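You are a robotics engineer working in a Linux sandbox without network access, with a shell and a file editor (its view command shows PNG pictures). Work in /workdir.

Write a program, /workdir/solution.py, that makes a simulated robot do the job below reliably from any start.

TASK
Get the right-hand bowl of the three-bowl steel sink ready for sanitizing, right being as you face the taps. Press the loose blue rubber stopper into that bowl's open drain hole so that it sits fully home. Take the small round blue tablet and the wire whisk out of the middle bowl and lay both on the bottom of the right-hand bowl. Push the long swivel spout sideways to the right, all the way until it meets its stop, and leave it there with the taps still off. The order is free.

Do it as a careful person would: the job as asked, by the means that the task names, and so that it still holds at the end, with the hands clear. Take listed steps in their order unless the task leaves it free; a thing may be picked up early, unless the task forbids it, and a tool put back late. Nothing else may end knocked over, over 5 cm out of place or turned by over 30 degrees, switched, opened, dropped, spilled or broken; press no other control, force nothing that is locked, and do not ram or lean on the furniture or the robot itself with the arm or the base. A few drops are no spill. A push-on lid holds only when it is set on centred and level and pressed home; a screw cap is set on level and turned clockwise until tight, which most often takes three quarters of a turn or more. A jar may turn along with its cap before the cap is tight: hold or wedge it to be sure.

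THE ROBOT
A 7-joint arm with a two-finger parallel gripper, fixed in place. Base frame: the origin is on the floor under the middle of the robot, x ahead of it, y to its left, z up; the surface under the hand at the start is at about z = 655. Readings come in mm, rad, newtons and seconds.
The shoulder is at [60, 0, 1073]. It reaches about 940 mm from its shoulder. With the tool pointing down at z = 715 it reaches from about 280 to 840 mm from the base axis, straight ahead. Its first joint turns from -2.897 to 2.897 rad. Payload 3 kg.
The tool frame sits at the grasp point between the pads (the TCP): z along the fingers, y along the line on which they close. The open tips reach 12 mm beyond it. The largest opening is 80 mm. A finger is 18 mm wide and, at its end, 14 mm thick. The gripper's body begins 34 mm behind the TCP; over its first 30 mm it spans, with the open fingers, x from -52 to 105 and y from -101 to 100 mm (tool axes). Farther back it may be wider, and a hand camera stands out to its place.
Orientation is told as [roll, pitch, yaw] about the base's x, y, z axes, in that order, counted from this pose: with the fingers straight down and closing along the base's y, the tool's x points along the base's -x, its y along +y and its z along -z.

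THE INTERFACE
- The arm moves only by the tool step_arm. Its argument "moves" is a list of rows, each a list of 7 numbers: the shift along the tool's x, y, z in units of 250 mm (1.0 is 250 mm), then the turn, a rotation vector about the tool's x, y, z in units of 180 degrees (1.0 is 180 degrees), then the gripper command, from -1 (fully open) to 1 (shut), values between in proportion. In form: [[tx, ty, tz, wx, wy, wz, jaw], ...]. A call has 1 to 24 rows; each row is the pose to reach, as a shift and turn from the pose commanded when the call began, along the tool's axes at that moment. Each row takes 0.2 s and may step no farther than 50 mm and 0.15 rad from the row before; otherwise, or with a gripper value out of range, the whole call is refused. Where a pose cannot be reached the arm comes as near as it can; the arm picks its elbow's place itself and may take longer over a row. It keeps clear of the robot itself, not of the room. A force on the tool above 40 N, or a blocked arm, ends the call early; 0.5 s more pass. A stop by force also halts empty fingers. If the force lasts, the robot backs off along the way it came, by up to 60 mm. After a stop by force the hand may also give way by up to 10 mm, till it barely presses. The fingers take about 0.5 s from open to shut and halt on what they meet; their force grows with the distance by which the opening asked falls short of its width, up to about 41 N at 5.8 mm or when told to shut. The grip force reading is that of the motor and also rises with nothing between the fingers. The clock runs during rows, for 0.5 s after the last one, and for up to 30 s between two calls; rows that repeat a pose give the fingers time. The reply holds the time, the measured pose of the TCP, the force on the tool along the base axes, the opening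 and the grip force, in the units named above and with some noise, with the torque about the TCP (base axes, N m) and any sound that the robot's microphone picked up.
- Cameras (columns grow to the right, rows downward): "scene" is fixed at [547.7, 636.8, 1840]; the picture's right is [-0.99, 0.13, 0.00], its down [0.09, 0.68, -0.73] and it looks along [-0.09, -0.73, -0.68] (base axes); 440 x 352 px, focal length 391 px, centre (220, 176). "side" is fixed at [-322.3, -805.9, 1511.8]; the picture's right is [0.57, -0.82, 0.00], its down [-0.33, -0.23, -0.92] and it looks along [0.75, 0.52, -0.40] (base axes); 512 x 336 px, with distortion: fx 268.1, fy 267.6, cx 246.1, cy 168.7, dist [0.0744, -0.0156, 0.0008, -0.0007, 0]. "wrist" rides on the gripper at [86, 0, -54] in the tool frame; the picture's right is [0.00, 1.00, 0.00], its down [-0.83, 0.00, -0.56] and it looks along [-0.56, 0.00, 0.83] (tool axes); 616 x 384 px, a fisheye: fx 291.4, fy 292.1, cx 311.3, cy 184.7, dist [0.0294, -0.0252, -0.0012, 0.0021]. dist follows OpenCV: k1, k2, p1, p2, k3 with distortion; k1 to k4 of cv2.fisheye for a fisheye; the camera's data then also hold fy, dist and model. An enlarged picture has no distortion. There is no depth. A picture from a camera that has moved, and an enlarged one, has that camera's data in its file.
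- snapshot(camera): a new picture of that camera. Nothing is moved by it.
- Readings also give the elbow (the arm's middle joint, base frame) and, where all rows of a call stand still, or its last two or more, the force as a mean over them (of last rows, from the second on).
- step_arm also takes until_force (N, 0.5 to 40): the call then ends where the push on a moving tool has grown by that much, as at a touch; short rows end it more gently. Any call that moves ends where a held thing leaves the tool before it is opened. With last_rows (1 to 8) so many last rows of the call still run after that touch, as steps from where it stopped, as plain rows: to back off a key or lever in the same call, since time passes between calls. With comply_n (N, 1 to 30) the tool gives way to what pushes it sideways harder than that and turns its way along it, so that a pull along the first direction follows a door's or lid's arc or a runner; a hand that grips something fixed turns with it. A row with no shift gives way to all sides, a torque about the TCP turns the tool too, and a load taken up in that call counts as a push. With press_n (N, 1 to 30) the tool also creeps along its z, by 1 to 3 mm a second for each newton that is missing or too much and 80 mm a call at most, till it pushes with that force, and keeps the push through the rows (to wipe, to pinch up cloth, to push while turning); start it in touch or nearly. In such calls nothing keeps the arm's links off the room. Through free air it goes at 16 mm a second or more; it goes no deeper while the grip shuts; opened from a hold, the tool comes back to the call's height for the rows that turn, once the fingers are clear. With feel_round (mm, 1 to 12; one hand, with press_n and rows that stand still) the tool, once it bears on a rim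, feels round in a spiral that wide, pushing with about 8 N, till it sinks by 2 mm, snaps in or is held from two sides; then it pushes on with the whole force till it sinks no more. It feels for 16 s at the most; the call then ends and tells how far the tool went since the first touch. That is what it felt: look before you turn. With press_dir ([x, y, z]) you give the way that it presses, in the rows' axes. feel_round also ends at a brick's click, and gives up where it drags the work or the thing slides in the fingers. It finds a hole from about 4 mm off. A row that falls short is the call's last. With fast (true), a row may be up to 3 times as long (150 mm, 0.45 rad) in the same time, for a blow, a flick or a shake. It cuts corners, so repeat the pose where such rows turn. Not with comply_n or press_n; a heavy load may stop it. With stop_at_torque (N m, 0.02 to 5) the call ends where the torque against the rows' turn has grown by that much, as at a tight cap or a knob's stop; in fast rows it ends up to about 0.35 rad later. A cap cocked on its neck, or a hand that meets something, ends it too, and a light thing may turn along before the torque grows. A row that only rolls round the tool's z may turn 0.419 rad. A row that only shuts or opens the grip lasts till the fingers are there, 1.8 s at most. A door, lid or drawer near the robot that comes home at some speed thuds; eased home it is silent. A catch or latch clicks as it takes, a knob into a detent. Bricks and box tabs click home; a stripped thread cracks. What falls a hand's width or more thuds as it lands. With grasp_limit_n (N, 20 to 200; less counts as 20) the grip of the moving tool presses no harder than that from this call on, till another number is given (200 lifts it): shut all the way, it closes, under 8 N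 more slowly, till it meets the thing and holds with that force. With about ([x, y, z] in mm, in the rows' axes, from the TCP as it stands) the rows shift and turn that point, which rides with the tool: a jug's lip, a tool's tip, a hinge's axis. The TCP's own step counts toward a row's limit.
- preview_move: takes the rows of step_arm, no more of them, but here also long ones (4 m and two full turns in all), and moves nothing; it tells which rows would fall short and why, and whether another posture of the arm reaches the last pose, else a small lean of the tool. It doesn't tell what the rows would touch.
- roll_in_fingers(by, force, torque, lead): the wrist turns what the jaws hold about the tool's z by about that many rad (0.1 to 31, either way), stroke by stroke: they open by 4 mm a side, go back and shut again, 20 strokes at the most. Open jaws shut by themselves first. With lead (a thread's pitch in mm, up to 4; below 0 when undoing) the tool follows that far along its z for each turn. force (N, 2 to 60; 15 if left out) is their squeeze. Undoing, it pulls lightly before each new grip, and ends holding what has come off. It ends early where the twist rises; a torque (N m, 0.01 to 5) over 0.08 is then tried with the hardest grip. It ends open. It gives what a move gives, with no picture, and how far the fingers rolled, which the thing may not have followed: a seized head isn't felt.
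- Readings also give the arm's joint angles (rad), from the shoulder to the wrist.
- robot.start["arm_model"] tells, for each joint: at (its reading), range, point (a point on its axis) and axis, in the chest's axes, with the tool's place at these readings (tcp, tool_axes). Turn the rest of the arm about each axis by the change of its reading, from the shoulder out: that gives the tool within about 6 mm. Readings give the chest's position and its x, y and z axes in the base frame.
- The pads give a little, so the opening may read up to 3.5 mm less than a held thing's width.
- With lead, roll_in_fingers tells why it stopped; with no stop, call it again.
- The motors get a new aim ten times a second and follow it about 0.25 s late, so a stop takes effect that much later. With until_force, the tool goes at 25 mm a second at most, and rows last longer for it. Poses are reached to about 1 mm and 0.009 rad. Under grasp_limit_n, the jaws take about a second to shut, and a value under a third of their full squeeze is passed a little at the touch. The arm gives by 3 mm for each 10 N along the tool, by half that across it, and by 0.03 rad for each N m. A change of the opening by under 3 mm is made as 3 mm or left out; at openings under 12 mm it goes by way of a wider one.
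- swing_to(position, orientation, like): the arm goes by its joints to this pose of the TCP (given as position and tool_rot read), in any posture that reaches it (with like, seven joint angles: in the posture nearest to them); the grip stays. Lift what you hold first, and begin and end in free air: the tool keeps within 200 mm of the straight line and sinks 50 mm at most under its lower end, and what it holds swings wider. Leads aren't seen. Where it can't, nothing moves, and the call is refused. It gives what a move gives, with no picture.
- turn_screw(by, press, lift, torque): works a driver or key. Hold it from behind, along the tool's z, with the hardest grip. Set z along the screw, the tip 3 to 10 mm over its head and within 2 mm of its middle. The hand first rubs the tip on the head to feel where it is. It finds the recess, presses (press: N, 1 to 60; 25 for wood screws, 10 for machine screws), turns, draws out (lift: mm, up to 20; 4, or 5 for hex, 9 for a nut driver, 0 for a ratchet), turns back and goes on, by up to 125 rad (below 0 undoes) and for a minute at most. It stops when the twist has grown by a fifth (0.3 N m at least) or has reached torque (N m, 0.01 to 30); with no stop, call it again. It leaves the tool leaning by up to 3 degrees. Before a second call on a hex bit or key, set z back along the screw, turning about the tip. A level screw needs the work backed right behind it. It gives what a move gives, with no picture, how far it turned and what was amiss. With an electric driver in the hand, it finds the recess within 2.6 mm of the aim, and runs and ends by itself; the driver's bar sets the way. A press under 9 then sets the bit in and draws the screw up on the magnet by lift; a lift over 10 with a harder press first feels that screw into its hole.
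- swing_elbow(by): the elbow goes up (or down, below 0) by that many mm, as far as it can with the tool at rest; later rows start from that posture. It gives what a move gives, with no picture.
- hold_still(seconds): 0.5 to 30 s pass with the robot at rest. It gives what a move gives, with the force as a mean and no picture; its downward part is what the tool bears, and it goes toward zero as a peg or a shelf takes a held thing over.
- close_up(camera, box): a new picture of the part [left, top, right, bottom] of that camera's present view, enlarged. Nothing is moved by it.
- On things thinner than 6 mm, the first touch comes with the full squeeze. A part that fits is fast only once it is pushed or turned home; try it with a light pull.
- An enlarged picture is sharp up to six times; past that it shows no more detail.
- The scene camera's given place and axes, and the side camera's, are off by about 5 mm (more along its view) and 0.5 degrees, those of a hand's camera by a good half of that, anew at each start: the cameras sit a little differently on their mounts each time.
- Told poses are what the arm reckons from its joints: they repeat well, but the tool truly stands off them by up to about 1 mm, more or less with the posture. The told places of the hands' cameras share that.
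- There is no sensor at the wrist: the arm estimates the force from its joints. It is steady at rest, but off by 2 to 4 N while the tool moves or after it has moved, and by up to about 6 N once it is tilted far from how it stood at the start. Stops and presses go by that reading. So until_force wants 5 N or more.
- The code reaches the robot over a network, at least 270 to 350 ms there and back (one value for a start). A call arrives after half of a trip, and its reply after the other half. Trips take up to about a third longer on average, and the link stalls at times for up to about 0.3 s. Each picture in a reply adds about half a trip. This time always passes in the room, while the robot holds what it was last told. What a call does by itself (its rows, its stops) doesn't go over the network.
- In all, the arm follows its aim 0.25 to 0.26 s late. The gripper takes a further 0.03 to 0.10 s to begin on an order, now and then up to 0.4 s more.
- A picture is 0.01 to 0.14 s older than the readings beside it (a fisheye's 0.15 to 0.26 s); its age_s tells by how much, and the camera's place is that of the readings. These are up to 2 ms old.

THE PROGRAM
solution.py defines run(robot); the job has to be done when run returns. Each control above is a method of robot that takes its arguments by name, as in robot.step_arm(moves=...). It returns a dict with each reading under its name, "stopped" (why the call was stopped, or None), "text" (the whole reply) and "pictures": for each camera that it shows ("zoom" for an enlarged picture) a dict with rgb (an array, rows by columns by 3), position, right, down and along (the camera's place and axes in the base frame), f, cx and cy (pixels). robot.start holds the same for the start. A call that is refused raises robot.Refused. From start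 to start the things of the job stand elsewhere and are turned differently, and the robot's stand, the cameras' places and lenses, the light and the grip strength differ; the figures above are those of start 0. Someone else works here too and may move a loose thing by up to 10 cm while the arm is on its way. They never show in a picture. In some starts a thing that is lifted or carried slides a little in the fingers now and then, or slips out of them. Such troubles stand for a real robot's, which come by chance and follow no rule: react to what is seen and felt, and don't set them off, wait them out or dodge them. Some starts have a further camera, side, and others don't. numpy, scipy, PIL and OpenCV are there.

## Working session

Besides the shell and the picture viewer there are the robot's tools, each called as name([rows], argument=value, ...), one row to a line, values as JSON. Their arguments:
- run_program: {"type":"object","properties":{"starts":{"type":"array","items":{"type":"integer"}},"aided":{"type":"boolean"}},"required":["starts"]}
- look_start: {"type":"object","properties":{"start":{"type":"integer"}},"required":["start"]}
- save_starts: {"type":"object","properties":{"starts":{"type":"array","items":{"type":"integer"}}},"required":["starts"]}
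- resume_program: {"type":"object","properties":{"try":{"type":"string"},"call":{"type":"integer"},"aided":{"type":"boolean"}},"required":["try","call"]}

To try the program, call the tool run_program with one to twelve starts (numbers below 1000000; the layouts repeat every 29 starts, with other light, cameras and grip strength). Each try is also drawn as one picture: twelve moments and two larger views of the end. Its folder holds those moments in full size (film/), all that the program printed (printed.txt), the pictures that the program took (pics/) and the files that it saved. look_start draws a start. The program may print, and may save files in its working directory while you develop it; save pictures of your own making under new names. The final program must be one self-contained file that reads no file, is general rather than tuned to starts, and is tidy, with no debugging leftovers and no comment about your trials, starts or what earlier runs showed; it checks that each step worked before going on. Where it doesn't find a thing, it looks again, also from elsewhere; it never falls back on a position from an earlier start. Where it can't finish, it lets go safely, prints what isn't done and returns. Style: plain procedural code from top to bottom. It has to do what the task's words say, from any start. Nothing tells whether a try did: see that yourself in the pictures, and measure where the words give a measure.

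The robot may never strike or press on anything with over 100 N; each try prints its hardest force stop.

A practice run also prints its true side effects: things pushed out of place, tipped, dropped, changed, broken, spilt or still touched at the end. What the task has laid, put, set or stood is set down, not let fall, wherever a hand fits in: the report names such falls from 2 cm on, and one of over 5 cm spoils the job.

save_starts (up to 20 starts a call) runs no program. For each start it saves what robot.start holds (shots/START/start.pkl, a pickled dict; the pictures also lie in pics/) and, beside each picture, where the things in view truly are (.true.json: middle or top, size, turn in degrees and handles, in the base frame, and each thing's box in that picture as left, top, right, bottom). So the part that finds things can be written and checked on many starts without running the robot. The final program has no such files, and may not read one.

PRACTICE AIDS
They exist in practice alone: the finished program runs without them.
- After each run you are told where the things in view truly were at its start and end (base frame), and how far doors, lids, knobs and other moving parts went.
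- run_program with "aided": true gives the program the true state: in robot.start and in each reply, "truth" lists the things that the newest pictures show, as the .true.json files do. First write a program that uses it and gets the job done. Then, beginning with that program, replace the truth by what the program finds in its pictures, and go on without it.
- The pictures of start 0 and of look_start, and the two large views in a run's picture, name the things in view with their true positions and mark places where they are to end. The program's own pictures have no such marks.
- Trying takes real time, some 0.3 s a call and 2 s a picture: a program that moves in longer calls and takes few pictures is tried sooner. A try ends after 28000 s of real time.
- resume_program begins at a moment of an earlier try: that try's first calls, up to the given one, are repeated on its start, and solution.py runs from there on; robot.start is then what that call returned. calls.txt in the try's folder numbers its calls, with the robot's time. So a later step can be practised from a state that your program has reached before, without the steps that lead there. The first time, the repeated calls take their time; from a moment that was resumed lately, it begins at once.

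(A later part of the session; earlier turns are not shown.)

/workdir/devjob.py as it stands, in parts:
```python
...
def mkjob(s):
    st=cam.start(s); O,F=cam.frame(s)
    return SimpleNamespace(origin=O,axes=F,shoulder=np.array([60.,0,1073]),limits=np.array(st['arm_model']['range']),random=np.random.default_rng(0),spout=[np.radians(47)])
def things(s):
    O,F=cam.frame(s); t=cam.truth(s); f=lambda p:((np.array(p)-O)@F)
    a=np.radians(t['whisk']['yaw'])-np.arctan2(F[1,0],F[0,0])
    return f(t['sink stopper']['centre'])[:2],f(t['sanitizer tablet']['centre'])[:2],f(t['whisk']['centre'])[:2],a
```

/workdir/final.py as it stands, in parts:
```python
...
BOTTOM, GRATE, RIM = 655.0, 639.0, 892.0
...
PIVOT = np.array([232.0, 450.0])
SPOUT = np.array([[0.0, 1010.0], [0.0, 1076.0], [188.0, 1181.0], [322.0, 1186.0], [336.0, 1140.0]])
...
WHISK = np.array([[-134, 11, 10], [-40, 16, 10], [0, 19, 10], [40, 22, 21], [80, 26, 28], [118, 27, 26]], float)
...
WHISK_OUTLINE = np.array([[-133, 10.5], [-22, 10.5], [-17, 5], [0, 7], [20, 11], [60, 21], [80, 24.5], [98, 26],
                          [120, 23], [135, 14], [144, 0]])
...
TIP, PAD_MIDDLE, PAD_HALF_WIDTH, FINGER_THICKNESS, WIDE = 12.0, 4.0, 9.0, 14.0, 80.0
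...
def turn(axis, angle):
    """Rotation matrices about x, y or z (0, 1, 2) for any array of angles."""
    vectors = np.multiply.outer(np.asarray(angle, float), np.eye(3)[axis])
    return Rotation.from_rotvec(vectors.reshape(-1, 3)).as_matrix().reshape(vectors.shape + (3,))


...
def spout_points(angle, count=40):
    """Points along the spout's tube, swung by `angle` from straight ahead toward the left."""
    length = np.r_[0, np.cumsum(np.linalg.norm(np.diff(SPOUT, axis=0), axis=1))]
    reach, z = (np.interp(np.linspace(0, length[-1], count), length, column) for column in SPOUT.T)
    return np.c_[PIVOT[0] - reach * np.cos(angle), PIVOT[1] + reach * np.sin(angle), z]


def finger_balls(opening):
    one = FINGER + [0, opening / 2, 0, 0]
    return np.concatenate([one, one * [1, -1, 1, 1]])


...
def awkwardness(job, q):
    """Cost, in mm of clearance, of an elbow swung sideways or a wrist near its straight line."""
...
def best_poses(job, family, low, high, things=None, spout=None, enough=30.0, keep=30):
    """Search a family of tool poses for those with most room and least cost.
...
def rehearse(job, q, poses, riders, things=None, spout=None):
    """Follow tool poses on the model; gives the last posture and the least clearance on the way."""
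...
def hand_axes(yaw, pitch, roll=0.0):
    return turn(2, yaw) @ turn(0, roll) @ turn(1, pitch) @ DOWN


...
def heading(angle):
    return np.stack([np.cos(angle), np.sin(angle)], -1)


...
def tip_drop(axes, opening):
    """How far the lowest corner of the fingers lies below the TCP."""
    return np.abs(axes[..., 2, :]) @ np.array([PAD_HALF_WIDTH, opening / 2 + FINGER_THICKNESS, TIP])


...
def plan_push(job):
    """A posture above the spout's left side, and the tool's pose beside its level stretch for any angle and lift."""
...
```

View /workdir/runs/023_start27/pics/000_side.png

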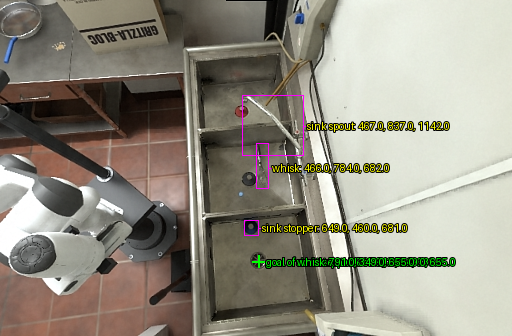

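```bash
cd /workdir && cat src/x_drag.py; cat devjob.py; cat build.sh; cat src/z_dev.py | head -70; tail -30 runs/016_start27/log.txt
```

```text
def drag(job, name, tops, shift, opening=WIDE, sink=2.5):
    things = obstacles(job, name)
    if name=='whisk': things=things[:-5]
    def family(n):
        axes = hand_axes(n[:, 0], n[:, 1], n[:, 2])
        edge = np.c_[-PAD_HALF_WIDTH * np.tanh(20 * n[:, 1]), np.sign(n[:, 3]) * (opening + FINGER_THICKNESS) / 2, np.full(len(n), TIP)]
        return tops - (axes @ edge[..., None])[..., 0], axes, finger_balls(opening) - [0, 0, 0, 2], 10 * np.abs(n[:, 1]) + 30 * np.abs(n[:, 2])
    goals = best_poses(job, family, [-4, -1.1, -0.05, -1], [4, 1.1, 0.05, 1], things, enough=20)
    position, axes = come_over(job, name, plan_way(job, goals, things), opening)
    lower(job, position + 4 * UP, axes)
    free=move(job, [(position - (14 if name=='whisk' else 3) * UP, axes)], pace=1, until_force=6)
    print('  touched',not free,'at',(job.position-position).round(1))
    start=job.position-sink*UP
    move(job,[(start,axes)],pace=1); print('  force',job.reply['ft_force'])
    ok=move(job, [(start + shift, axes)], pace=3, until_force=15); print('  dragged',ok,job.reply['ft_force'],(job.position-start).round())
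    before=getattr(job,name); setattr(job,name,None); go_up(job); job.looked=None
    after=search(job,name,[bowl_of(before)]); print('RESULT',name,'asked',shift,'got',(after.centre-before.centre).round(),round(np.degrees(after.angle-before.angle)))
def head(job,along=98,side=0):
    w=job.whisk; c=w.centre+along*heading(w.angle)+[side,0]
    return np.array([*c,BOTTOM+np.interp(along,*WHISK.T[:2])+np.sqrt(np.interp(along,*WHISK_OUTLINE.T)**2-side**2)])
def experiments(job):
    far=((job.shoulder-job.origin)@job.axes)[0]<-700
    def a(job): search(job,'whisk',[MIDDLE]); drag(job,'whisk',head(job,105,-8),np.array([-25,-95,0])); return True
    def b(job): search(job,'whisk',[MIDDLE]); drag(job,'whisk',head(job,100),np.array([-130,0,0])); return True
    def c(job): search(job,'tablet',[MIDDLE]); drag(job,'tablet',np.array([*job.tablet.centre,BOTTOM+11]),np.array([0,55,0])); return True
    def d(job): search(job,'plug',[RIGHT]); drag(job,'plug',np.array([*(job.plug.centre-[33,0]),BOTTOM+11]),np.array([-55,0,0])); return True
    def e(job): search(job,'plug',[RIGHT]); drag(job,'plug',np.array([*job.plug.centre,BOTTOM+52]),np.array([-55,0,0])); return True
    def f(job): search(job,'whisk',[MIDDLE]); drag(job,'whisk',head(job,100),np.array([-70,0,0])); return True
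    def g(job): search(job,'whisk',[MIDDLE]); drag(job,'whisk',head(job,-60),np.array([-50,0,0])); return True
    for step in ((a,b) if far else (c,d,e,f,g)): keep_trying(job,step,2)
    raise SystemError('end')
seat_plug=experiments
import numpy as np, cam
from types import SimpleNamespace
def mkjob(s):
    st=cam.start(s); O,F=cam.frame(s)
    return SimpleNamespace(origin=O,axes=F,shoulder=np.array([60.,0,1073]),limits=np.array(st['arm_model']['range']),random=np.random.default_rng(0),spout=[np.radians(47)])
def things(s):
    O,F=cam.frame(s); t=cam.truth(s); f=lambda p:((np.array(p)-O)@F)
    a=np.radians(t['whisk']['yaw'])-np.arctan2(F[1,0],F[0,0])
    return f(t['sink stopper']['centre'])[:2],f(t['sanitizer tablet']['centre'])[:2],f(t['whisk']['centre'])[:2],a
cd /workdir
cat src/a_head.py src/b_arm.py src/c_move.py src/d_see.py src/e_find.py src/f_work.py src/g_run.py > final.py
if [ "$1" = dev ]; then cat final.py src/z_dev.py > solution.py; else grep -v "job.score" final.py > solution.py; fi
python3 -c "import ast;ast.parse(open('solution.py').read())"; wc -l solution.py


import pickle, time, traceback
DEV=SimpleNamespace(pics=[],truth=[],O=None,F=None,depth=0)
NAMES={'plug':'sink stopper','tablet':'sanitizer tablet','whisk':'whisk'}
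def tr(job,name):
    for t in DEV.truth:
        if t['name']==NAMES[name]:
            c=(np.array(t['centre'])-job.origin)@job.axes
            if name=='plug' and c[1]>300: continue
            return SimpleNamespace(centre=c[:2],z=c[2],tilt=t['tilt'],angle=np.radians(t['yaw'])-np.arctan2(job.axes[1,0],job.axes[0,0]) if name=='whisk' else 0.0)
class Spy:
    def __init__(s,robot): s.r=robot; s.start=robot.start; s.Refused=robot.Refused
    def __getattr__(s,k):
        def f(**kw):
            r=getattr(s.r,k)(**kw)
            if r.get('pictures'): DEV.truth=r.get('truth',[])
            if k=='swing_to' and np.abs(np.array(r['joint angles'])-kw['like']).max()>0.15: print('      swing',np.round(kw['like'],2),r['joint angles'])
            if 'position' in r:
                extra=[l for l in r['text'].split('\n') if l.split(':')[0] not in ('time','position','tool_rot','ft_force','wrist_torque','grasp_force','joint angles','elbow','chest position','chest axes','opening','mean force','stops so far') and 'allow' not in l and not l.startswith('stopped')]
                if r['stopped'] or extra: print('      !',k,r['time'],(r['stopped'] or '')[:90],r['position'],r['ft_force'],r['opening'],extra)
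            return r
        return f
def wrap(name,after=None,quiet=False):
    f=globals()[name]
    def g(job,*a,**k):
        try: out=f(job,*a,**k)
        except Exception as e:
            if not quiet: print(' ',name,'FAILED',repr(e),job.position.round(1),'t',job.reply['time'])
            raise
        if not quiet: print(' ',name,[x for x in a if isinstance(x,str)],'->',out if isinstance(out,(bool,np.bool_,float)) else '','t',job.reply['time'],job.position.round(1),job.reply['opening'])
        if after: after(job,out,*a)
        return out
    globals()[name]=g
def keep(job,out,*a):
    DEV.pics.append(dict(picture=out,truth=DEV.truth,origin=job.origin,axes=job.axes,mount=job.mount,args=a,O=DEV.O,F=DEV.F))
def found(job,out,picture,bowl,name):
    t=tr(job,name)
    if t is not None and (t.centre[1]<231)!=(bowl is RIGHT): t=None
    if out is None and t is None: return
    print('    find',name,np.round(job.score,2),'seen',None if out is None else (out.centre.round(),round(np.degrees(out.angle))%360),
          'true',None if t is None else (t.centre.round(),round(t.z),t.tilt),'' if out is None or t is None else ('err',(out.centre-t.centre).round(1),round(np.degrees(out.angle-t.angle+np.pi)%360-180,1)))
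def fitted(job,out,*a):
    if DEV.O is not None: print('    fit',out,np.round(job.score,2),((job.origin-DEV.O)@DEV.F).round(1)[:2],np.degrees(turn_between(DEV.F,job.axes)[2]).round(2),job.mount.round(1))
def spouted(job,out,*a):
    print('    spout',None if out is None else np.degrees(out).round(1),np.round(job.score,2),[1.9-t['now'] for t in DEV.truth if t['name']=='sink spout'])
def planned(job,way,*a):
    if len(way.numbers)>1: print('    way',way.numbers.round(2),'room',round(way.room,1),round(way.high_room,1))
wrap('enlarge',keep,True); wrap('snapshot',keep,True); wrap('find',found,True); wrap('fit_sink',fitted,True); wrap('find_spout',spouted,True); wrap('plan_way',planned,True)
for n in ('locate_sink','locate_spout','measure_sink','take','place_plug','press_plug','rake_whisk','drag_disc','carry_over','push_spout','back_out'): wrap(n)
wrap('plan_push',lambda job,out:print('    push',job.score),True)
_run=run
import io,contextlib
def run(robot):
    np.set_printoptions(suppress=True,legacy='1.25')
    t=[t for t in robot.start.get('truth',[]) if t['name']=='sanitize sink']
    if t: DEV.O=np.array([*t[0]['top'][:2],0.]); DEV.F=turn(2,np.radians(t[0]['yaw']+90))
    buf=io.StringIO()
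    try:
        with contextlib.redirect_stdout(buf): _run(Spy(robot))
    finally:
        open('log.txt','w').write(buf.getvalue())
        print('\n'.join(l[:110] for l in buf.getvalue().split('\n') if l[:1] not in (' ','')))
        pickle.dump(DEV.pics,open('pics.pkl','wb'))
    way [2.88 0.24] room 20.1 64.0
    fit True 0.95 [2.4 1.1] -0.09 [-2.3  0.1 -0.1  4.7  1.  -2.1]
    way [-0.28 -0.26] room 20.0 68.8
    fit True 0.99 [1.6 0.7] -0.16 [-1.5  0.7 -0.1  5.2  0.1 -2. ]
  measure_sink [] -> True t 44.3 [  6.3  -0.9 775.6] 79.9
    find whisk [0.27 1.   0.56] seen (array([ 74., 538.]), 271) true (array([ 75., 537.]), 682, 0) ('err', array([-0.9,  0.7]), 1.3)
    find tablet 0.89 seen (array([-60., 374.]), 0) true (array([-61., 373.]), 660, 0) ('err', array([1.2, 1.2]), 0.0)
    way [ 0.9  -0.39  0.   -0.05] room 29.0 65.9
    find whisk [0.26 0.94 0.52] seen (array([ 77., 538.]), 272) true (array([ 75., 537.]), 682, 0) ('err', array([2.7, 1.1]), 1.9)
      ! step_arm 75.7 stopped in row 8: the force on the tool changed by as much as was asked; the commanded pos [491.6, 708.4, 722.1] [-0.2, -0.7, 0.3] 79.9 []
  touched True at [1.  0.4 2.1]
  force [-0.7, -0.3, 3.6]
  dragged True [-0.3, 0.6, -0.6] [-26. -95.   0.]
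    find whisk [0.26 1.   0.57] seen (array([ 76., 502.]), 275) true (array([ 72., 502.]), 681, 36) ('err', array([3.8, 0.1]), -2.4)
    find tablet 0.98 seen (array([-59., 374.]), 0) true (array([-61., 373.]), 660, 0) ('err', array([1.7, 1. ]), 0.0)
RESULT whisk asked [-25 -95   0] got [ -2. -36.] 3
    way [ 0.86 -0.52 -0.   -0.21] room 23.5 68.5
    find whisk [0.27 1.   0.59] seen (array([ 80., 504.]), 276) true (array([ 72., 502.]), 681, 36) ('err', array([8.1, 2.1]), -0.9)
      ! step_arm 113.7 stopped in row 9: the force on the tool changed by as much as was asked; the commanded pos [524.8, 699.4, 723.0] [-0.3, 0.7, -0.9] 79.9 []
  touched True at [1.  0.1 0.9]
  force [0.0, 1.3, 3.4]
      ! step_arm 125.8 stopped in row 16: the arm was blocked (hand on something outside); the commanded pose is  [455.2, 628.6, 723.4] [0.2, 0.3, -1.5] 79.9 ['the wrist leant on something, up to 51 N', 'hardest press of base, trunk or arm so far: 47 N']
  dragged False [0.2, 0.3, -1.5] [-99.  -1.   3.]
      ! step_arm 127.9  [455.5, 628.1, 792.9] [-0.1, -0.1, -2.0] 79.9 ['hardest press of base, trunk or arm so far: 47 N']
      ! step_arm 130.9  [455.2, 629.2, 1000.6] [0.1, -0.2, -1.8] 79.9 ['hardest press of base, trunk or arm so far: 47 N']
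      ! swing_to 134.0  [400.5, 620.8, 1071.0] [0.1, 1.1, -1.4] 79.9 ['hardest press of base, trunk or arm so far: 47 N']
      ! step_arm 135.5  [400.5, 620.9, 1070.8] [0.1, 1.2, -1.5] 79.9 ['hardest press of base, trunk or arm so far: 47 N']
    find whisk [0.28 0.93 0.6 ] seen (array([ 55., 508.]), 270) true (array([ 46., 502.]), 674, 108) ('err', array([9.3, 6.1]), -3.4)
    find tablet 0.98 seen (array([-59., 374.]), 0) true (array([-61., 373.]), 660, 0) ('err', array([1.9, 1. ]), 0.0)
RESULT whisk asked [-130    0    0] got [-25.   5.] -6
```

```bash
cd /workdir && cat src/d_see.py src/e_find.py
```

```text
# ---------------------------------------------------------------- cameras

def in_sink_frame(job, picture):
    """A picture with its camera's place and axes in the sink's frame, a hand camera's set right by its mount."""
    axes = np.stack([picture["right"], picture["down"], picture["along"]], 1)
    place = np.array(picture["position"], float)
    if "hand" in picture:
        place = place + axes @ job.mount[:3]
        axes = axes @ Rotation.from_rotvec(job.mount[3:] / 1000).as_matrix()
    return dict(picture, place=(place - job.origin) @ job.axes, axes=job.axes.T @ axes)


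def with_hand(job, picture):
    """A hand camera's picture, with balls for the parts of the hand that it shows (base frame)."""
    balls = np.concatenate([finger_balls(job.reply["opening"]), BALLS[BALL_LINK == 7, 1:][5:10]])
    centres = (job.position + balls[:, :3] @ job.tool.T) @ job.axes.T + job.origin
    return dict(picture, hand=np.c_[centres, balls[:, 3] + 4])


def project(view, points):
    """Pixels of points; those that the lens does not see fall far outside the picture."""
    x, y, z = np.moveaxis((points - view["place"]) @ view["axes"], -1, 0)
    k = view.get("dist", np.zeros(5))
    if view.get("model") == "fisheye":
        radius = np.hypot(x, y) + 1e-9
        angle = np.arctan2(radius, z)
        scale = angle * np.polyval([k[3], k[2], k[1], k[0], 1], angle ** 2) / radius
        a, b, seen = x * scale, y * scale, angle < 1.0
    else:
        a, b = x / np.maximum(z, 1), y / np.maximum(z, 1)
        square = a * a + b * b
        scale, seen = np.polyval([k[4], k[1], k[0], 1], square), (z > 1) & (square < 2.2)
        a, b = (a * scale + 2 * k[2] * a * b + k[3] * (square + 2 * a * a),
                b * scale + k[2] * (square + 2 * b * b) + 2 * k[3] * a * b)
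    pixels = np.stack([view["f"] * a + view["cx"], view.get("fy", view["f"]) * b + view["cy"]], -1)
    return np.where(seen[..., None], pixels, -1e4)


def sample(job, picture, points):
    """The logarithm of a picture's colours at a grid of points; NaN where they are out of sight."""
    view = in_sink_frame(job, picture)
    pixels = project(view, points).astype(np.float32)
    seen = ((pixels >= 1) & (pixels <= np.array(view["rgb"].shape[1::-1]) - 2)).all(-1)
    rays = points - view["place"]
    rays /= np.linalg.norm(rays, axis=-1, keepdims=True)
    for *centre, radius in view.get("hand", []):
        towards = (centre - job.origin) @ job.axes - view["place"]
        seen &= rays @ towards < np.sqrt(towards @ towards - radius ** 2)
    colours = cv2.GaussianBlur(np.log(view["rgb"].astype(np.float32) + 12), (0, 0), 0.7)
    return np.where(seen[..., None], cv2.remap(colours, pixels, None, cv2.INTER_LINEAR), np.nan)


def level_grid(centre, half, height, step):
    """Points on a level patch, `step` apart: u grows with the column and v with the row."""
    u, v = (c + np.arange(-h, h + step / 2, step) for c, h in zip(centre, np.broadcast_to(half, 2)))
    return np.stack([*np.meshgrid(u, v), np.full((len(v), len(u)), height)], -1)


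def snapshot(job, camera):
    picture = job.robot.snapshot(camera=camera)["pictures"][camera]
    return with_hand(job, picture) if camera == "wrist" else picture


def enlarge(job, centre, half):
    """An enlarged picture from the hand camera of a patch of a bowl's bottom."""
    lens = job.robot.start["pictures"]["wrist"]
    axes = job.tool @ turn(1, -CAMERA_TILT) @ turn(2, np.pi / 2)
    view = dict(lens, place=job.position + job.tool @ CAMERA_AT, axes=axes)
    pixels = project(view, level_grid(centre, half, BOTTOM, 10.0).reshape(-1, 3))
    pixels = np.clip(pixels[pixels[:, 0] > -1e3], [110, 0], np.array(lens["rgb"].shape[1::-1]) - [110, 25])
    if len(pixels) == 0 or np.ptp(pixels, axis=0).min() < 10:
        raise Setback("the place is out of the camera's view")
    box = [int(x) for x in (*pixels.min(0), *pixels.max(0))]
    return with_hand(job, job.robot.close_up(camera="wrist", box=box)["pictures"]["zoom"])


def camera_poses(job, target, low, high, yaw=None):
    """Postures from which the hand camera looks down at `target` from a place between low and high."""
    def family(n):
        aim = target - n[:, :3]
        lean = np.cross(-UP, aim / np.linalg.norm(aim, axis=1, keepdims=True))
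        axes = Rotation.from_rotvec(lean).as_matrix() @ turn(2, n[:, 3]) @ turn(1, CAMERA_TILT - 0.13) @ DOWN
        cost = np.linalg.norm(n[:, :3] - (np.array(low) + high) / 2, axis=1) / 10 + 3 * np.abs(np.sin(2 * n[:, 3]))
        if yaw is not None:
            cost = cost + 20 * (1 - np.cos(n[:, 3] - yaw))
        return n[:, :3] - axes @ CAMERA_AT, axes, finger_balls(WIDE), cost
    return best_poses(job, family, [*low, -4], [*high, 4], enough=40)


def go_look(job, target, low, high, yaw=None):
    """Take the hand camera to look at `target`, and note the yaw that it looks with."""
    go_up(job)
    poses = camera_poses(job, target, low, high, yaw)
    best = np.argmax(np.minimum(poses.room, 40) - poses.cost - 2 * np.abs(poses.q - job.q).max(1))
    if poses.room[best] < 10:
        raise Setback("no place to look from")
    travel(job, poses.q[best])
    set_fingers(job, WIDE)
    job.yaw = poses.numbers[best, 3]


# ---------------------------------------------------------------- finding the sink

def heading(angle):
    return np.stack([np.cos(angle), np.sin(angle)], -1)


def shifted(layer, offset):
    """The layer as read `offset` cells away from each cell."""
    matrix = np.array([[1, 0, offset[0]], [0, 1, offset[1]]], float)
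    return cv2.warpAffine(layer, matrix, layer.shape[1::-1], flags=cv2.INTER_LINEAR | cv2.WARP_INVERSE_MAP,
                          borderValue=(np.nan,) * 4)


def steps(layer, pairs, scale):
    """For each pair of offsets and each cell: how much higher the layer is at the first, from -1 to 1."""
    return np.array([np.tanh(np.nan_to_num(shifted(layer, a) - shifted(layer, b)) / scale) for a, b in pairs])


def ring(first, second, count=24):
    """Pairs of offsets at two distances, all round."""
    return heading(np.arange(count) * 2 * np.pi / count)[:, None] * np.array([[first], [second]])


def grain(layer, smooth):
    """The way that the layer's edges run, as complex numbers at twice the angle of their normals."""
    right, left, below, above = (shifted(layer, offset) for offset in ((1, 0), (-1, 0), (0, 1), (0, -1)))
    slope = np.nan_to_num(right - left + 1j * (below - above))
    field = slope ** 2 / (np.abs(slope) ** 2 + 0.1 ** 2)
    return cv2.GaussianBlur(field.real, (0, 0), smooth) + 1j * cv2.GaussianBlur(field.imag, (0, 0), smooth)


def place_sink(job, pictures):
    """Fit the sink's rims and its three dark drains, the left one red, to the pictures; True if one fit stands out."""
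    step = 6.0
    job.origin, job.axes = np.zeros(3), np.eye(3)
    grid = level_grid([400, 0], [1000, 1400], BOTTOM, step)
    plain, red, edges = 0, 0, 0
    for picture in pictures:
        r, g, b = cv2.split(cv2.GaussianBlur(sample(job, picture, grid), (0, 0), 0.8))
        dark = np.quantile(steps(np.maximum(g, b), ring(57 / step, 30 / step, 16), 0.4), 0.25, axis=0).clip(0)
        reddish = np.clip(2 * steps(r - g, ring(28 / step, 57 / step, 16), 0.4).mean(0), 0, 1)
        plain, red = plain + dark * (1 - reddish), red + dark * reddish
        edges = edges + grain(sample(job, picture, grid + (RIM - BOTTOM) * UP).mean(-1), 2.0)
    plain, red = (np.sqrt(cv2.GaussianBlur(layer, (0, 0), 1.5)) for layer in (plain, red))
    across = np.array([[u, v] for v in (-231, 231, 693, 1155) for u in np.linspace(-200, 200, 9)])
    along = np.array([[u, v] for u in (-260, 260) for v in np.linspace(-150, 1075, 18)])
    fits = []
    for yaw in np.radians(np.arange(-180, 180, 0.5)):
        pitch = MIDDLE[1] * heading(yaw + np.pi / 2)
        right, left = np.nan_to_num([shifted(plain, -pitch / step), shifted(red, pitch / step)])
        drains = plain * (right + left) * ((grid[..., :2] - job.shoulder[:2]) @ heading(yaw) > 330)
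        origin = grid[np.unravel_index(np.argmax(drains), drains.shape)][:2] - pitch
        rims = 1.0
        for points, sign in ((along, 1), (across, -1)):
            cells = np.round((origin + points @ turn(2, yaw)[:2, :2].T - grid[0, 0, :2]) / step).astype(int)
            column, row = np.clip(cells, 0, np.array(edges.shape[::-1]) - 1).T
            rims *= max(0, sign * (edges[row, column] * np.exp(-2j * yaw)).real.mean())
        fits.append([drains.max() * rims, *origin, yaw])
    fits = np.array(fits)
    best = fits[np.argmax(fits[:, 0])]
    rival = fits[np.linalg.norm(fits[:, 1:3] - best[1:3], axis=1) > 150, 0].max()
    if best[0] < max(0.02, 2.5 * rival):
        return False
    job.origin, job.axes = np.array([*best[1:3], 0]), turn(2, best[3])
    return True


def summit(grid, score):
    """Where a score is highest, to a fraction of a cell, and how high it is there."""
    score = cv2.GaussianBlur(score.astype(np.float32), (0, 0), 1.0)
    top = grid[np.unravel_index(np.argmax(score), score.shape)]
    weight = (score - 0.85 * score.max()).clip(1e-9) * (np.linalg.norm(grid - top, axis=-1) < 4)
    return np.average(grid.reshape(-1, 3), 0, weight.ravel()), score.max()


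def find_drain(job, picture, bowl):
    """The middle of the open grate in the right-hand bowl, or of the black stopper's hole; None if not seen."""
    if bowl is RIGHT:
        grid = level_grid(bowl, 80, GRATE, 0.5)
        pairs = [np.array([[r, 0], [r, side]]) @ turn(2, k * np.pi / 4)[:2, :2] / 0.5
                 for k in range(8) for r in (17, 23, 29) for side in (-4, 4)]
    else:
        grid = level_grid(bowl, 90, GRATE + PLUG_DISC, 0.5)
        pairs = np.concatenate([ring(46.5 / 0.5, 42.5 / 0.5, 32), ring(52 / 0.5, 35 / 0.5, 16)])
    point, score = summit(grid, steps(sample(job, picture, grid).mean(-1), pairs, 0.6).mean(0))
    job.score = score
    return point if score > 0.45 else None


def fit_sink(job, picture, bowl):
    """Add a sighting of a bowl's drain, and fit the sink's place and the hand camera's mount to all sightings."""
    point = find_drain(job, picture, bowl)
    if point is None:
        return False
    view = in_sink_frame(job, picture)
    distance = np.linalg.norm(point - view["place"])
    job.sightings.append((picture, np.array([*bowl, point[2]]), project(view, point),
                          distance / view["f"] / np.hypot(0.7, distance / 400)))
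    origin, axes = job.origin, job.axes

    def misses(n):
        job.origin, job.axes, job.mount = origin + [*n[:2], 0], axes @ turn(2, n[2] / 1000), n[3:]
        seen = [(project(in_sink_frame(job, p), true) - pixel) * scale for p, true, pixel, scale in job.sightings]
        return np.concatenate([np.ravel(seen), n[:3] / 50, job.mount / [3, 3, 3, 5, 5, 5]])

    misses(least_squares(misses, np.r_[0, 0, 0, job.mount]).x)
    note(job, job.reply)
    return True


# ---------------------------------------------------------------- finding the things

def on_bottom(points, bowl, margin):
    return (np.abs(points[..., :2] - bowl) < HALF - margin).all(-1)


def find_disc(job, picture, bowl, circles, blueness, beside=None):
    """The middle of a round thing that is so much bluer than the steel; None if there is none.

    `circles` are the radius and height of its blue top, and of one more edge above or below that.
    """
    (radius, height), (other_radius, other_height) = circles
    grid = level_grid(bowl, HALF + 10, height, 1.0)
    colours = sample(job, picture, grid)
    edge = steps(colours[..., 2] - colours[..., 0], ring(radius - 3.5, radius + 3.5), blueness)
    allowed = on_bottom(grid, bowl, radius - 8)
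    if beside is not None:
        allowed &= np.linalg.norm(grid[..., :2] - beside.centre, axis=-1) > PLUG_RADIUS
    point, score = summit(grid, (edge.mean(0) + np.quantile(edge, 0.3, axis=0)) / 2 * allowed)
    job.score = score
    if score < 0.5:
        return None
    eye = in_sink_frame(job, picture)["place"]
    away = (point - eye)[:2] / (eye[2] - height)
    scale = (eye[2] - height) / (eye[2] - other_height)
    other = ring(scale * other_radius - 0.8, scale * other_radius + 0.8, 24)
    if other_height < height:
        other = other[other[:, 0] @ away < -2]
    pairs = np.concatenate([ring(radius - 0.8, radius + 0.8, 32), other + (scale - 1) * (point - eye)[:2]])
    doubt = 5 + 12 * np.linalg.norm(away)
    grid = level_grid(point[:2], np.abs(pairs).max() + doubt + 2, height, 0.5)
    edge = np.abs(steps(sample(job, picture, grid), pairs / 0.5, 0.25)).mean((0, -1))
    point = summit(grid, edge * (np.linalg.norm(grid - point, axis=-1) < doubt))[0]
    return SimpleNamespace(centre=point[:2], angle=0.0)


def find_plug(job, picture):
    """The blue stopper, with the height of its foot: down in the drain, or on the bowl's bottom."""
    for foot in (GRATE, BOTTOM):
        plug = find_disc(job, picture, RIGHT, [(PLUG_RADIUS, foot + PLUG_DISC), (KNOB_RADIUS, foot + KNOB_EDGE)], 0.7)
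        if plug is not None and (foot == BOTTOM or np.linalg.norm(plug.centre - RIGHT) < 8):
            plug.foot = foot
            return plug


def whisk_pattern(gap):
    """Rows of along, across, height, offset and weight: where the whisk shows fine detail, and where none."""
    along = np.arange(-129.0, 140, 7)
    width, height = np.interp(along, *WHISK_OUTLINE.T), np.interp(along, *WHISK.T[:2])
    wires, ones = along > HANDLE_END, np.ones(len(along))
    rows = [[[end, 0, z, offset, -1] for offset in (-8, 0, 8) for end, z in ((-143 - gap, 12), (142 + gap, 27))]]
    for side in (-1, 1):
        rows.append(np.c_[along, side * (width - wires), height, 0 * ones, ones])
        rows.append(np.c_[along, side * width, height, side * gap * ones, -ones])
        rows.append(np.c_[along, side * width / 3, height, 0 * ones, ones / 2][wires])
    return np.concatenate(rows)


def find_whisk(job, picture, bowl, expected=None):
    """The whisk's middle and the way from its handle to its wires, by its fine detail on the smooth steel."""
    grid = level_grid(bowl, HALF, BOTTOM, 1.0)
    light = sample(job, picture, grid).mean(-1)
    detail = cv2.GaussianBlur(light, (0, 0), 0.6) - cv2.GaussianBlur(light, (0, 0), 1.8)
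    detail = cv2.GaussianBlur(detail ** 2, (0, 0), 1.0)
    known = np.isfinite(detail) & on_bottom(grid, bowl, 7) & (np.linalg.norm(grid[..., :2] - bowl, axis=-1) > 50)
    if known.sum() < 2000:
        return None
    noise = max(0.012 ** 2, 8 * np.median(detail[known]))
    detail = np.where(known, detail / (detail + noise) - 0.3, 0).astype(np.float32)
    eye = in_sink_frame(job, picture)["place"]

    def fit(poses, layer, pattern):
        along, across, height, offset, weight = pattern.T
        middle, way = (poses[:, :2] - eye[:2]) @ [[1], [1j]], np.exp(1j * poses[:, 2:])
        slant = np.hypot(1, (middle / way).imag / (eye[2] - BOTTOM - height))
        spots = (middle + way * (along + 1j * (across * slant + offset))) / (1 - height / (eye[2] - BOTTOM))
        spots = (spots + (eye - grid[0, 0])[:2] @ [1, 1j]).astype(np.complex64)
        return cv2.remap(layer, spots.real.copy(), spots.imag.copy(), cv2.INTER_LINEAR) @ weight / np.abs(weight).sum()

    poses = np.array([[*p[:2], a] for p in grid[::9, ::9].reshape(-1, 3) for a in np.arange(60) * np.pi / 30])
    poses = poses[on_bottom(poses[:, :2] + 130 * heading(poses[:, 2]), bowl, 0)
                  & on_bottom(poses[:, :2] - 130 * heading(poses[:, 2]), bowl, 0)]
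    around = np.stack(np.meshgrid(*[np.arange(-2, 3)] * 3), -1).reshape(-1, 3) * [1, 1, 0.012]
    for spacing, keep in ((9, 40), (3, 12), (1, 1), (0.5, 1)):
        layer, pattern = cv2.GaussianBlur(detail, (0, 0), spacing / 2 + 0.5), whisk_pattern(5 + spacing)
        score = np.concatenate([fit(poses[i:i + 9000], layer, pattern) for i in range(0, len(poses), 9000)])
        favour = 1
        if expected is not None:
            off = np.hypot(np.linalg.norm(poses[:, :2] - expected.centre, axis=1),
                           100 * np.linalg.norm(heading(poses[:, 2]) - heading(expected.angle), axis=1))
            favour = 1 + 0.3 * np.exp(-(off / 15) ** 2)
        best = poses[np.argsort(-score * favour)[:keep]]
        poses = (best[:, None] + around * spacing / 3).reshape(-1, 3)
    shown = pattern[pattern[:, 4] > 0]
    part = fit(best, known.astype(np.float32), shown)[0]
    job.score = (fit(best, layer, pattern)[0] / max(part, 0.01), part, fit(best, layer, shown)[0] / max(part, 0.01))
    if part < 0.25 or fit(best, layer, pattern)[0] < 0.16 * part or fit(best, layer, shown)[0] < 0.3 * part:
        return None
    return SimpleNamespace(centre=best[0, :2], angle=best[0, 2])


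def find(job, picture, bowl, name):
    if name == "whisk":
        return find_whisk(job, picture, bowl, job.whisk)
    if name == "tablet":
        circles = [(TABLET_RADIUS, BOTTOM + TABLET_HEIGHT - 2), (TABLET_RADIUS, BOTTOM)]
        return find_disc(job, picture, bowl, circles, 0.3, job.plug)
    return find_plug(job, picture)


def find_spout(job, picture):
    """The angle at which both edges of the spout's tube fit the picture best; None if none stands out."""
    angles = np.radians(np.arange(-60, 60.1, 0.25))
    tubes = np.array([spout_points(angle)[10:-3] for angle in angles])
    across = np.cross(np.gradient(tubes, axis=1), tubes - in_sink_frame(job, picture)["place"])
    across /= np.linalg.norm(across, axis=-1, keepdims=True)
    light = [sample(job, picture, tubes + offset * across).mean(-1) for offset in (-13, -6, 6, 13)]
    edges = np.tanh(np.nan_to_num([light[1] - light[0], light[2] - light[3]]) / 0.3)
    score = np.sqrt(np.abs(edges.reshape(2, len(angles), -1, 9).mean(-1)).mean(-1).prod(0))
    best = angles[np.argmax(score)]
    job.score = score.max(), score[np.abs(angles - best) > 0.15].max()
    return best if score.max() > 1.3 * score[np.abs(angles - best) > 0.15].max() else None


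# ---------------------------------------------------------------- looking

def locate_sink(job):
    """Find the sink from where the hand starts, turning the hand for more pictures if need be."""
    pictures = [with_hand(job, p) if name == "wrist" else p for name, p in job.robot.start["pictures"].items()]
    for spin in (0.8, -1.6, -0.8, None):
        if place_sink(job, pictures):
            note(job, job.reply)
            return True
        if spin is not None:
            move(job, [(job.position, turn(2, spin) @ job.tool)], until_force=10)
            pictures += [snapshot(job, "wrist"), snapshot(job, "scene")]
    raise Setback("the sink was not found")


def locate_spout(job):
    """Look down on the whole swing of the spout, from one place after another until it is seen."""
    for left in (450, 300, 600):
        go_look(job, np.array([20, 450, 1130]), [-280, left - 70, 1420], [60, left + 70, 1520], 0.0)
        if not job.sightings:
            fit_sink(job, enlarge(job, MIDDLE, 90), MIDDLE)
        angle = find_spout(job, snapshot(job, "wrist"))
        if angle is not None:
            job.spout = [angle]
            return True
    raise Setback("the spout was not found")


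def measure_sink(job):
    """Sight both drains from above, then the open one close by from two sides, which shows how the camera sits."""
    go_look(job, np.array([0, 231, BOTTOM]), [-130, 200, 1150], [50, 260, 1250], job.yaw + np.pi)
    if not any([fit_sink(job, enlarge(job, bowl, 90), bowl) for bowl in (RIGHT, MIDDLE)]):
        raise Setback("the drains were not found")
    yaw = None
    for _ in range(2):
        go_up(job)
        way = way_to_drain(job, WIDE, yaw=yaw)
        go_down(job, way)
        fit_sink(job, enlarge(job, RIGHT, 90), RIGHT)
        yaw = way.numbers[0] + np.pi
    return True


def bowl_of(thing):
    return RIGHT if thing.centre[1] < MIDDLE[1] / 2 else MIDDLE


def look_into(job, bowl, yaw=None):
    """Take a picture of a bowl's whole bottom and note what lies there."""
    go_look(job, np.array([*bowl, BOTTOM]), [-130, bowl[1] - 70, 1110], [50, bowl[1] + 70, 1210], yaw)
    picture = enlarge(job, bowl, HALF)
    for name in ("plug", "whisk", "tablet")[bowl is MIDDLE:]:
        seen, known = find(job, picture, bowl, name), getattr(job, name)
        if seen is not None or known is None or bowl_of(known) is bowl:
            setattr(job, name, seen)
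    job.looked = bowl


def search(job, name, bowls):
    """Find a thing in one of the bowls, looking again with the hand turned if it is not seen at once."""
    for spin in (None, 1.5, -3.0):
        for bowl in bowls:
            if spin is not None or job.looked is not bowl:
                look_into(job, bowl, None if spin is None else job.yaw + spin)
            thing = getattr(job, name)
            if thing is not None and bowl_of(thing) is bowl:
                return thing
    raise Setback(f"the {name} was not found")


def look_closely(job, name):
    """Find a thing again from just above it."""
    thing = getattr(job, name)
    picture = enlarge(job, thing.centre, {"plug": 75, "tablet": 50, "whisk": 160}[name])
    return find(job, picture, bowl_of(thing), name)
```

```bash
cd /workdir && cp -r src src_v21 && cp solution.py solution_v21.py && cat > far1.py <<'EOF'
import os; os.environ['OMP_NUM_THREADS']='1'
exec(open('final.py').read())
from devjob import mkjob,things
np.set_printoptions(suppress=True,legacy='1.25',precision=2)
job=mkjob(27); P,T,W,a=things(27)
print((job.shoulder-job.origin)@job.axes,W,np.degrees(a))
job.plug=None; job.tablet=None
# how much nearer must the whisk be for a grip at each station and largest roll
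for st in (-47,-25,0,40,80,100,120):
  for rollmax in (0.2,0.45,0.7):
    out=[]
    for du in (0,-15,-30,-45,-60,-80):
        c=W+[du,0]; op=min(80,2*np.interp(st,*WHISK_OUTLINE.T)+14)
        def family(n):
            axes = hand_axes(a + np.pi * (n[:, 0] > 0)+n[:,3], n[:, 1], n[:, 2])
            height = BOTTOM + np.interp(st, *WHISK.T[:2])
            middle = np.array([*(c + st * heading(a)), height])
            position = middle - 8 * axes[:, :, 2]
            low=BOTTOM + 1.5 + tip_drop(axes, op)
            cost=5*np.maximum(low-position[:,2],0)
            position[:, 2] = np.maximum(position[:, 2], low)
            return position, axes, finger_balls(op), cost
        g=best_poses(job,family,[-1,-0.6,-rollmax,-0.01],[1,0.6,rollmax,0.01],None)
        out.append('%4.0f(%.2f %.2f c%.0f)'%(g.room[0],*g.numbers[0,1:3],g.cost[0]) if g.room[0]>-100 else '  --')
    print(st,rollmax,' '.join(out))
EOF
python3 far1.py
```

```text
[-763.68  270.11 1073.  ] [ 77.78 537.4 ] -90.0
-47 0.2   --   --   --   --   --  -15(-0.37 -0.20 c0)
-47 0.45   --   --   --   --  -31(-0.32 -0.35 c14)  -12(0.34 0.24 c0)
-47 0.7   --   --   --  -50(-0.28 -0.49 c31)  -32(0.33 0.34 c14)  -12(0.34 0.24 c0)
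-25 0.2   --   --   --   --   --   -3(-0.31 -0.20 c0)
-25 0.45   --   --   --  -38(0.25 0.41 c13)  -22(-0.28 -0.31 c0)   -1(0.34 0.28 c0)
-25 0.7   --   --  -61(0.14 0.61 c33)  -38(0.26 0.41 c14)  -22(0.30 0.30 c0)   -1(0.35 0.26 c0)
0 0.2   --   --   --   --  -19(-0.38 -0.20 c0)    8(-0.30 -0.20 c0)
0 0.45   --   --  -57(0.38 0.45 c5)  -25(0.28 0.40 c0)   -8(-0.28 -0.32 c0)    9(0.32 0.25 c0)
0 0.7   --   --  -50(0.23 0.48 c4)  -25(0.30 0.41 c0)   -9(-0.28 -0.31 c0)    9(-0.32 -0.26 c0)
40 0.2   --   --   --   --    4(-0.23 -0.20 c0)   21(-0.28 -0.20 c0)
40 0.45   --   --  -25(0.19 0.42 c0)   -8(0.23 0.34 c0)    6(0.25 0.28 c0)   21(-0.28 -0.21 c0)
40 0.7   --  -48(-0.13 -0.52 c12)  -25(-0.19 -0.43 c0)   -8(0.20 0.34 c0)    6(0.29 0.28 c0)   21(-0.29 -0.22 c0)
80 0.2   --   --   --    2(0.23 0.20 c0)   19(-0.19 -0.20 c0)   30(0.45 0.19 c0)
80 0.45   --  -27(-0.13 -0.45 c0)   -7(0.28 0.38 c0)    7(-0.22 -0.31 c0)   19(-0.21 -0.23 c0)   31(-0.43 -0.22 c0)
80 0.7  -49(-0.06 -0.58 c21)  -27(0.13 0.45 c0)   -8(0.14 0.37 c0)    7(-0.17 -0.30 c0)   19(0.22 0.24 c0)   31(0.39 0.28 c0)
100 0.2   --   --   --    9(0.19 0.20 c0)   23(-0.17 -0.20 c0)   35(-0.24 -0.11 c0)
100 0.45   --  -19(0.12 0.44 c0)   -2(-0.13 -0.35 c0)   12(0.18 0.28 c0)   23(0.21 0.23 c0)   33(-0.46 -0.17 c0)
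100 0.7  -43(-0.09 -0.52 c12)  -19(-0.16 -0.43 c0)   -2(0.16 0.35 c0)   12(-0.17 -0.27 c0)   23(-0.19 -0.22 c0)   34(-0.46 -0.22 c0)
120 0.2   --   --   --   14(-0.17 -0.20 c0)   27(-0.17 -0.20 c0)   37(0.37 0.16 c0)
120 0.45  -47(-0.19 -0.45 c0)  -13(-0.17 -0.41 c0)    3(0.12 0.33 c0)   16(-0.15 -0.27 c0)   27(0.19 0.21 c0)   31(-0.08 -0.06 c0)
120 0.7  -35(-0.03 -0.52 c1)  -13(-0.12 -0.41 c0)    3(-0.13 -0.34 c0)   16(-0.14 -0.26 c0)   27(-0.17 -0.21 c0)   33(-0.13 -0.10 c0)
```

```bash
cd /workdir && cat > far2.py <<'EOF'
import os; os.environ['OMP_NUM_THREADS']='1'
exec(open('final.py').read())
from devjob import mkjob,things
np.set_printoptions(suppress=True,legacy='1.25',precision=2)
job=mkjob(27)
for deg in (47,35,25,15,5,-5,-20):
    job.spout=[np.radians(deg)]
    try: plan_push(job); print(deg,job.score)
    except Setback as e: print(deg,e)
def plan2(job,opening,last,rollmax,rmax,margin=0.15):
    first = job.spout[0] + margin
    def pose(n, angle, lift=0.0):
        axes = turn(2, (first - angle) * n[..., 3]) @ hand_axes(n[..., 0], n[..., 1], n[...,4])
        tips = [*PIVOT, SPOUT[3, 1] - 14 + lift] + n[..., 2:3] * [-np.cos(angle), np.sin(angle), 0]
        side=np.sign(axes[...,1]@[np.sin(angle),np.cos(angle),0])[...,None]
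        return tips - TIP * axes[..., 2]-side*(opening/2+7*(opening>0))*axes[...,1], axes
    def tube(angle):
        return np.c_[spout_points(min(angle - 0.08, job.spout[0])), np.full(40, 6.0)]
    def family(n):
        return *pose(n, first, 60), finger_balls(opening), 25 * np.abs(n[:, 1]) + 25*np.abs(n[:,4])+np.abs(n[:, 2] - 265) / 5
    goals = best_poses(job, family, [-4, -1.5, 230, 0,-rollmax], [4, 1.5, rmax, 1,rollmax], spout=tube(first), enough=20, keep=80)
    q, room = goals.q, goals.room
    r0=room.max()
    for angle, lift in [(first, 30)] + [(angle, 0) for angle in np.linspace(first, last, 22)]:
        q, gap = rehearse(job, q, [pose(goals.numbers, angle, lift)], finger_balls(opening), spout=tube(angle))
        room = np.minimum(room, gap)
    best = np.argmax(np.minimum(room, 20) - goals.cost - awkwardness(job, q))
    return goals.numbers[best].round(2), room[best].round(1), r0.round(1)
job.spout=[np.radians(47)]
for opening in (0,80):
  for last in (-50,0):
    for rollmax in (0.01,0.4,0.7):
      for rmax,m in ((305,.15),(320,.11)):
        print(opening,last,rollmax,rmax,plan2(job,opening,np.radians(last),rollmax,rmax,m))
EOF
python3 far2.py
```

```text
47 no room to push the spout
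35 (array([  0.52,  -0.8 , 265.85,   0.12]), 6.521954120386674)
25 (array([  0.27,  -0.59, 265.26,   0.33]), 16.130864208758368)
15 (array([  0.23,  -0.44, 267.  ,   0.14]), 19.874334801243016)
5 (array([  2.87,   0.42, 262.  ,   0.2 ]), 21.833568776537255)
-5 no room to push the spout
-20 no room to push the spout
0 -50 0.01 305 (array([  3.76,   1.21, 301.29,   0.  ,  -0.  ]), -5.7, 20.4)
0 -50 0.01 320 (array([ -2.75,   1.13, 276.25,   0.  ,   0.  ]), -8.7, 35.1)
0 -50 0.4 305 (array([  0.65,  -1.26, 292.48,   0.25,   0.04]), -4.8, 22.3)
0 -50 0.4 320 (array([  0.56,  -1.1 , 267.6 ,   0.43,  -0.31]), -11.5, 39.0)
0 -50 0.7 305 (array([  0.48,  -1.27, 287.  ,   0.28,  -0.11]), -6.9, 21.3)
0 -50 0.7 320 (array([  3.57,   1.16, 263.28,   0.12,  -0.12]), -14.1, 36.5)
0 0 0.01 305 (array([  0.74,  -1.46, 269.05,   0.54,  -0.  ]), -0.1, 22.0)
0 0 0.01 320 (array([  0.78,  -1.27, 266.57,   0.71,  -0.01]), 7.7, 33.4)
0 0 0.4 305 (array([  0.51,  -1.26, 289.66,   0.12,   0.05]), -5.7, 25.2)
0 0 0.4 320 (array([  0.74,  -1.25, 262.71,   0.89,  -0.05]), 9.0, 34.2)
0 0 0.7 305 (array([ -2.57,   1.28, 270.64,   0.26,   0.01]), -9.0, 22.0)
0 0 0.7 320 (array([  0.57,  -1.12, 294.2 ,   0.6 ,  -0.  ]), 5.7, 34.9)
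80 -50 0.01 305 (array([  3.11,   1.17, 264.44,   0.  ,  -0.01]), -14.1, 35.2)
80 -50 0.01 320 (array([  0.02,  -1.06, 265.4 ,   0.01,  -0.01]), -7.5, 40.1)
80 -50 0.4 305 (array([  3.24,   1.11, 273.15,   0.12,  -0.07]), -9.3, 34.3)
80 -50 0.4 320 (array([  3.03,   1.  , 279.73,   0.12,  -0.12]), -3.1, 50.7)
80 -50 0.7 305 (array([  3.17,   1.11, 265.28,   0.08,  -0.09]), -11.4, 39.7)
80 -50 0.7 320 (array([ -3.86,   0.3 , 295.41,   0.37,  -0.7 ]), 7.8, 43.0)
80 0 0.01 305 (array([  0.77,  -1.13, 285.19,   0.77,  -0.01]), -3.0, 37.9)
80 0 0.01 320 (array([  0.77,  -1.07, 265.45,   0.87,   0.01]), 9.2, 40.4)
80 0 0.4 305 (array([ -2.14,   1.1 , 265.68,   0.95,   0.24]), 1.0, 35.0)
80 0 0.4 320 (array([  2.95,   0.85, 264.84,   0.97,  -0.38]), 6.2, 43.6)
80 0 0.7 305 (array([ -1.72,   0.67, 270.25,   0.49,   0.68]), 2.9, 40.2)
80 0 0.7 320 (array([ -0.56,  -0.46, 267.15,   0.84,   0.7 ]), 9.5, 50.0)
```

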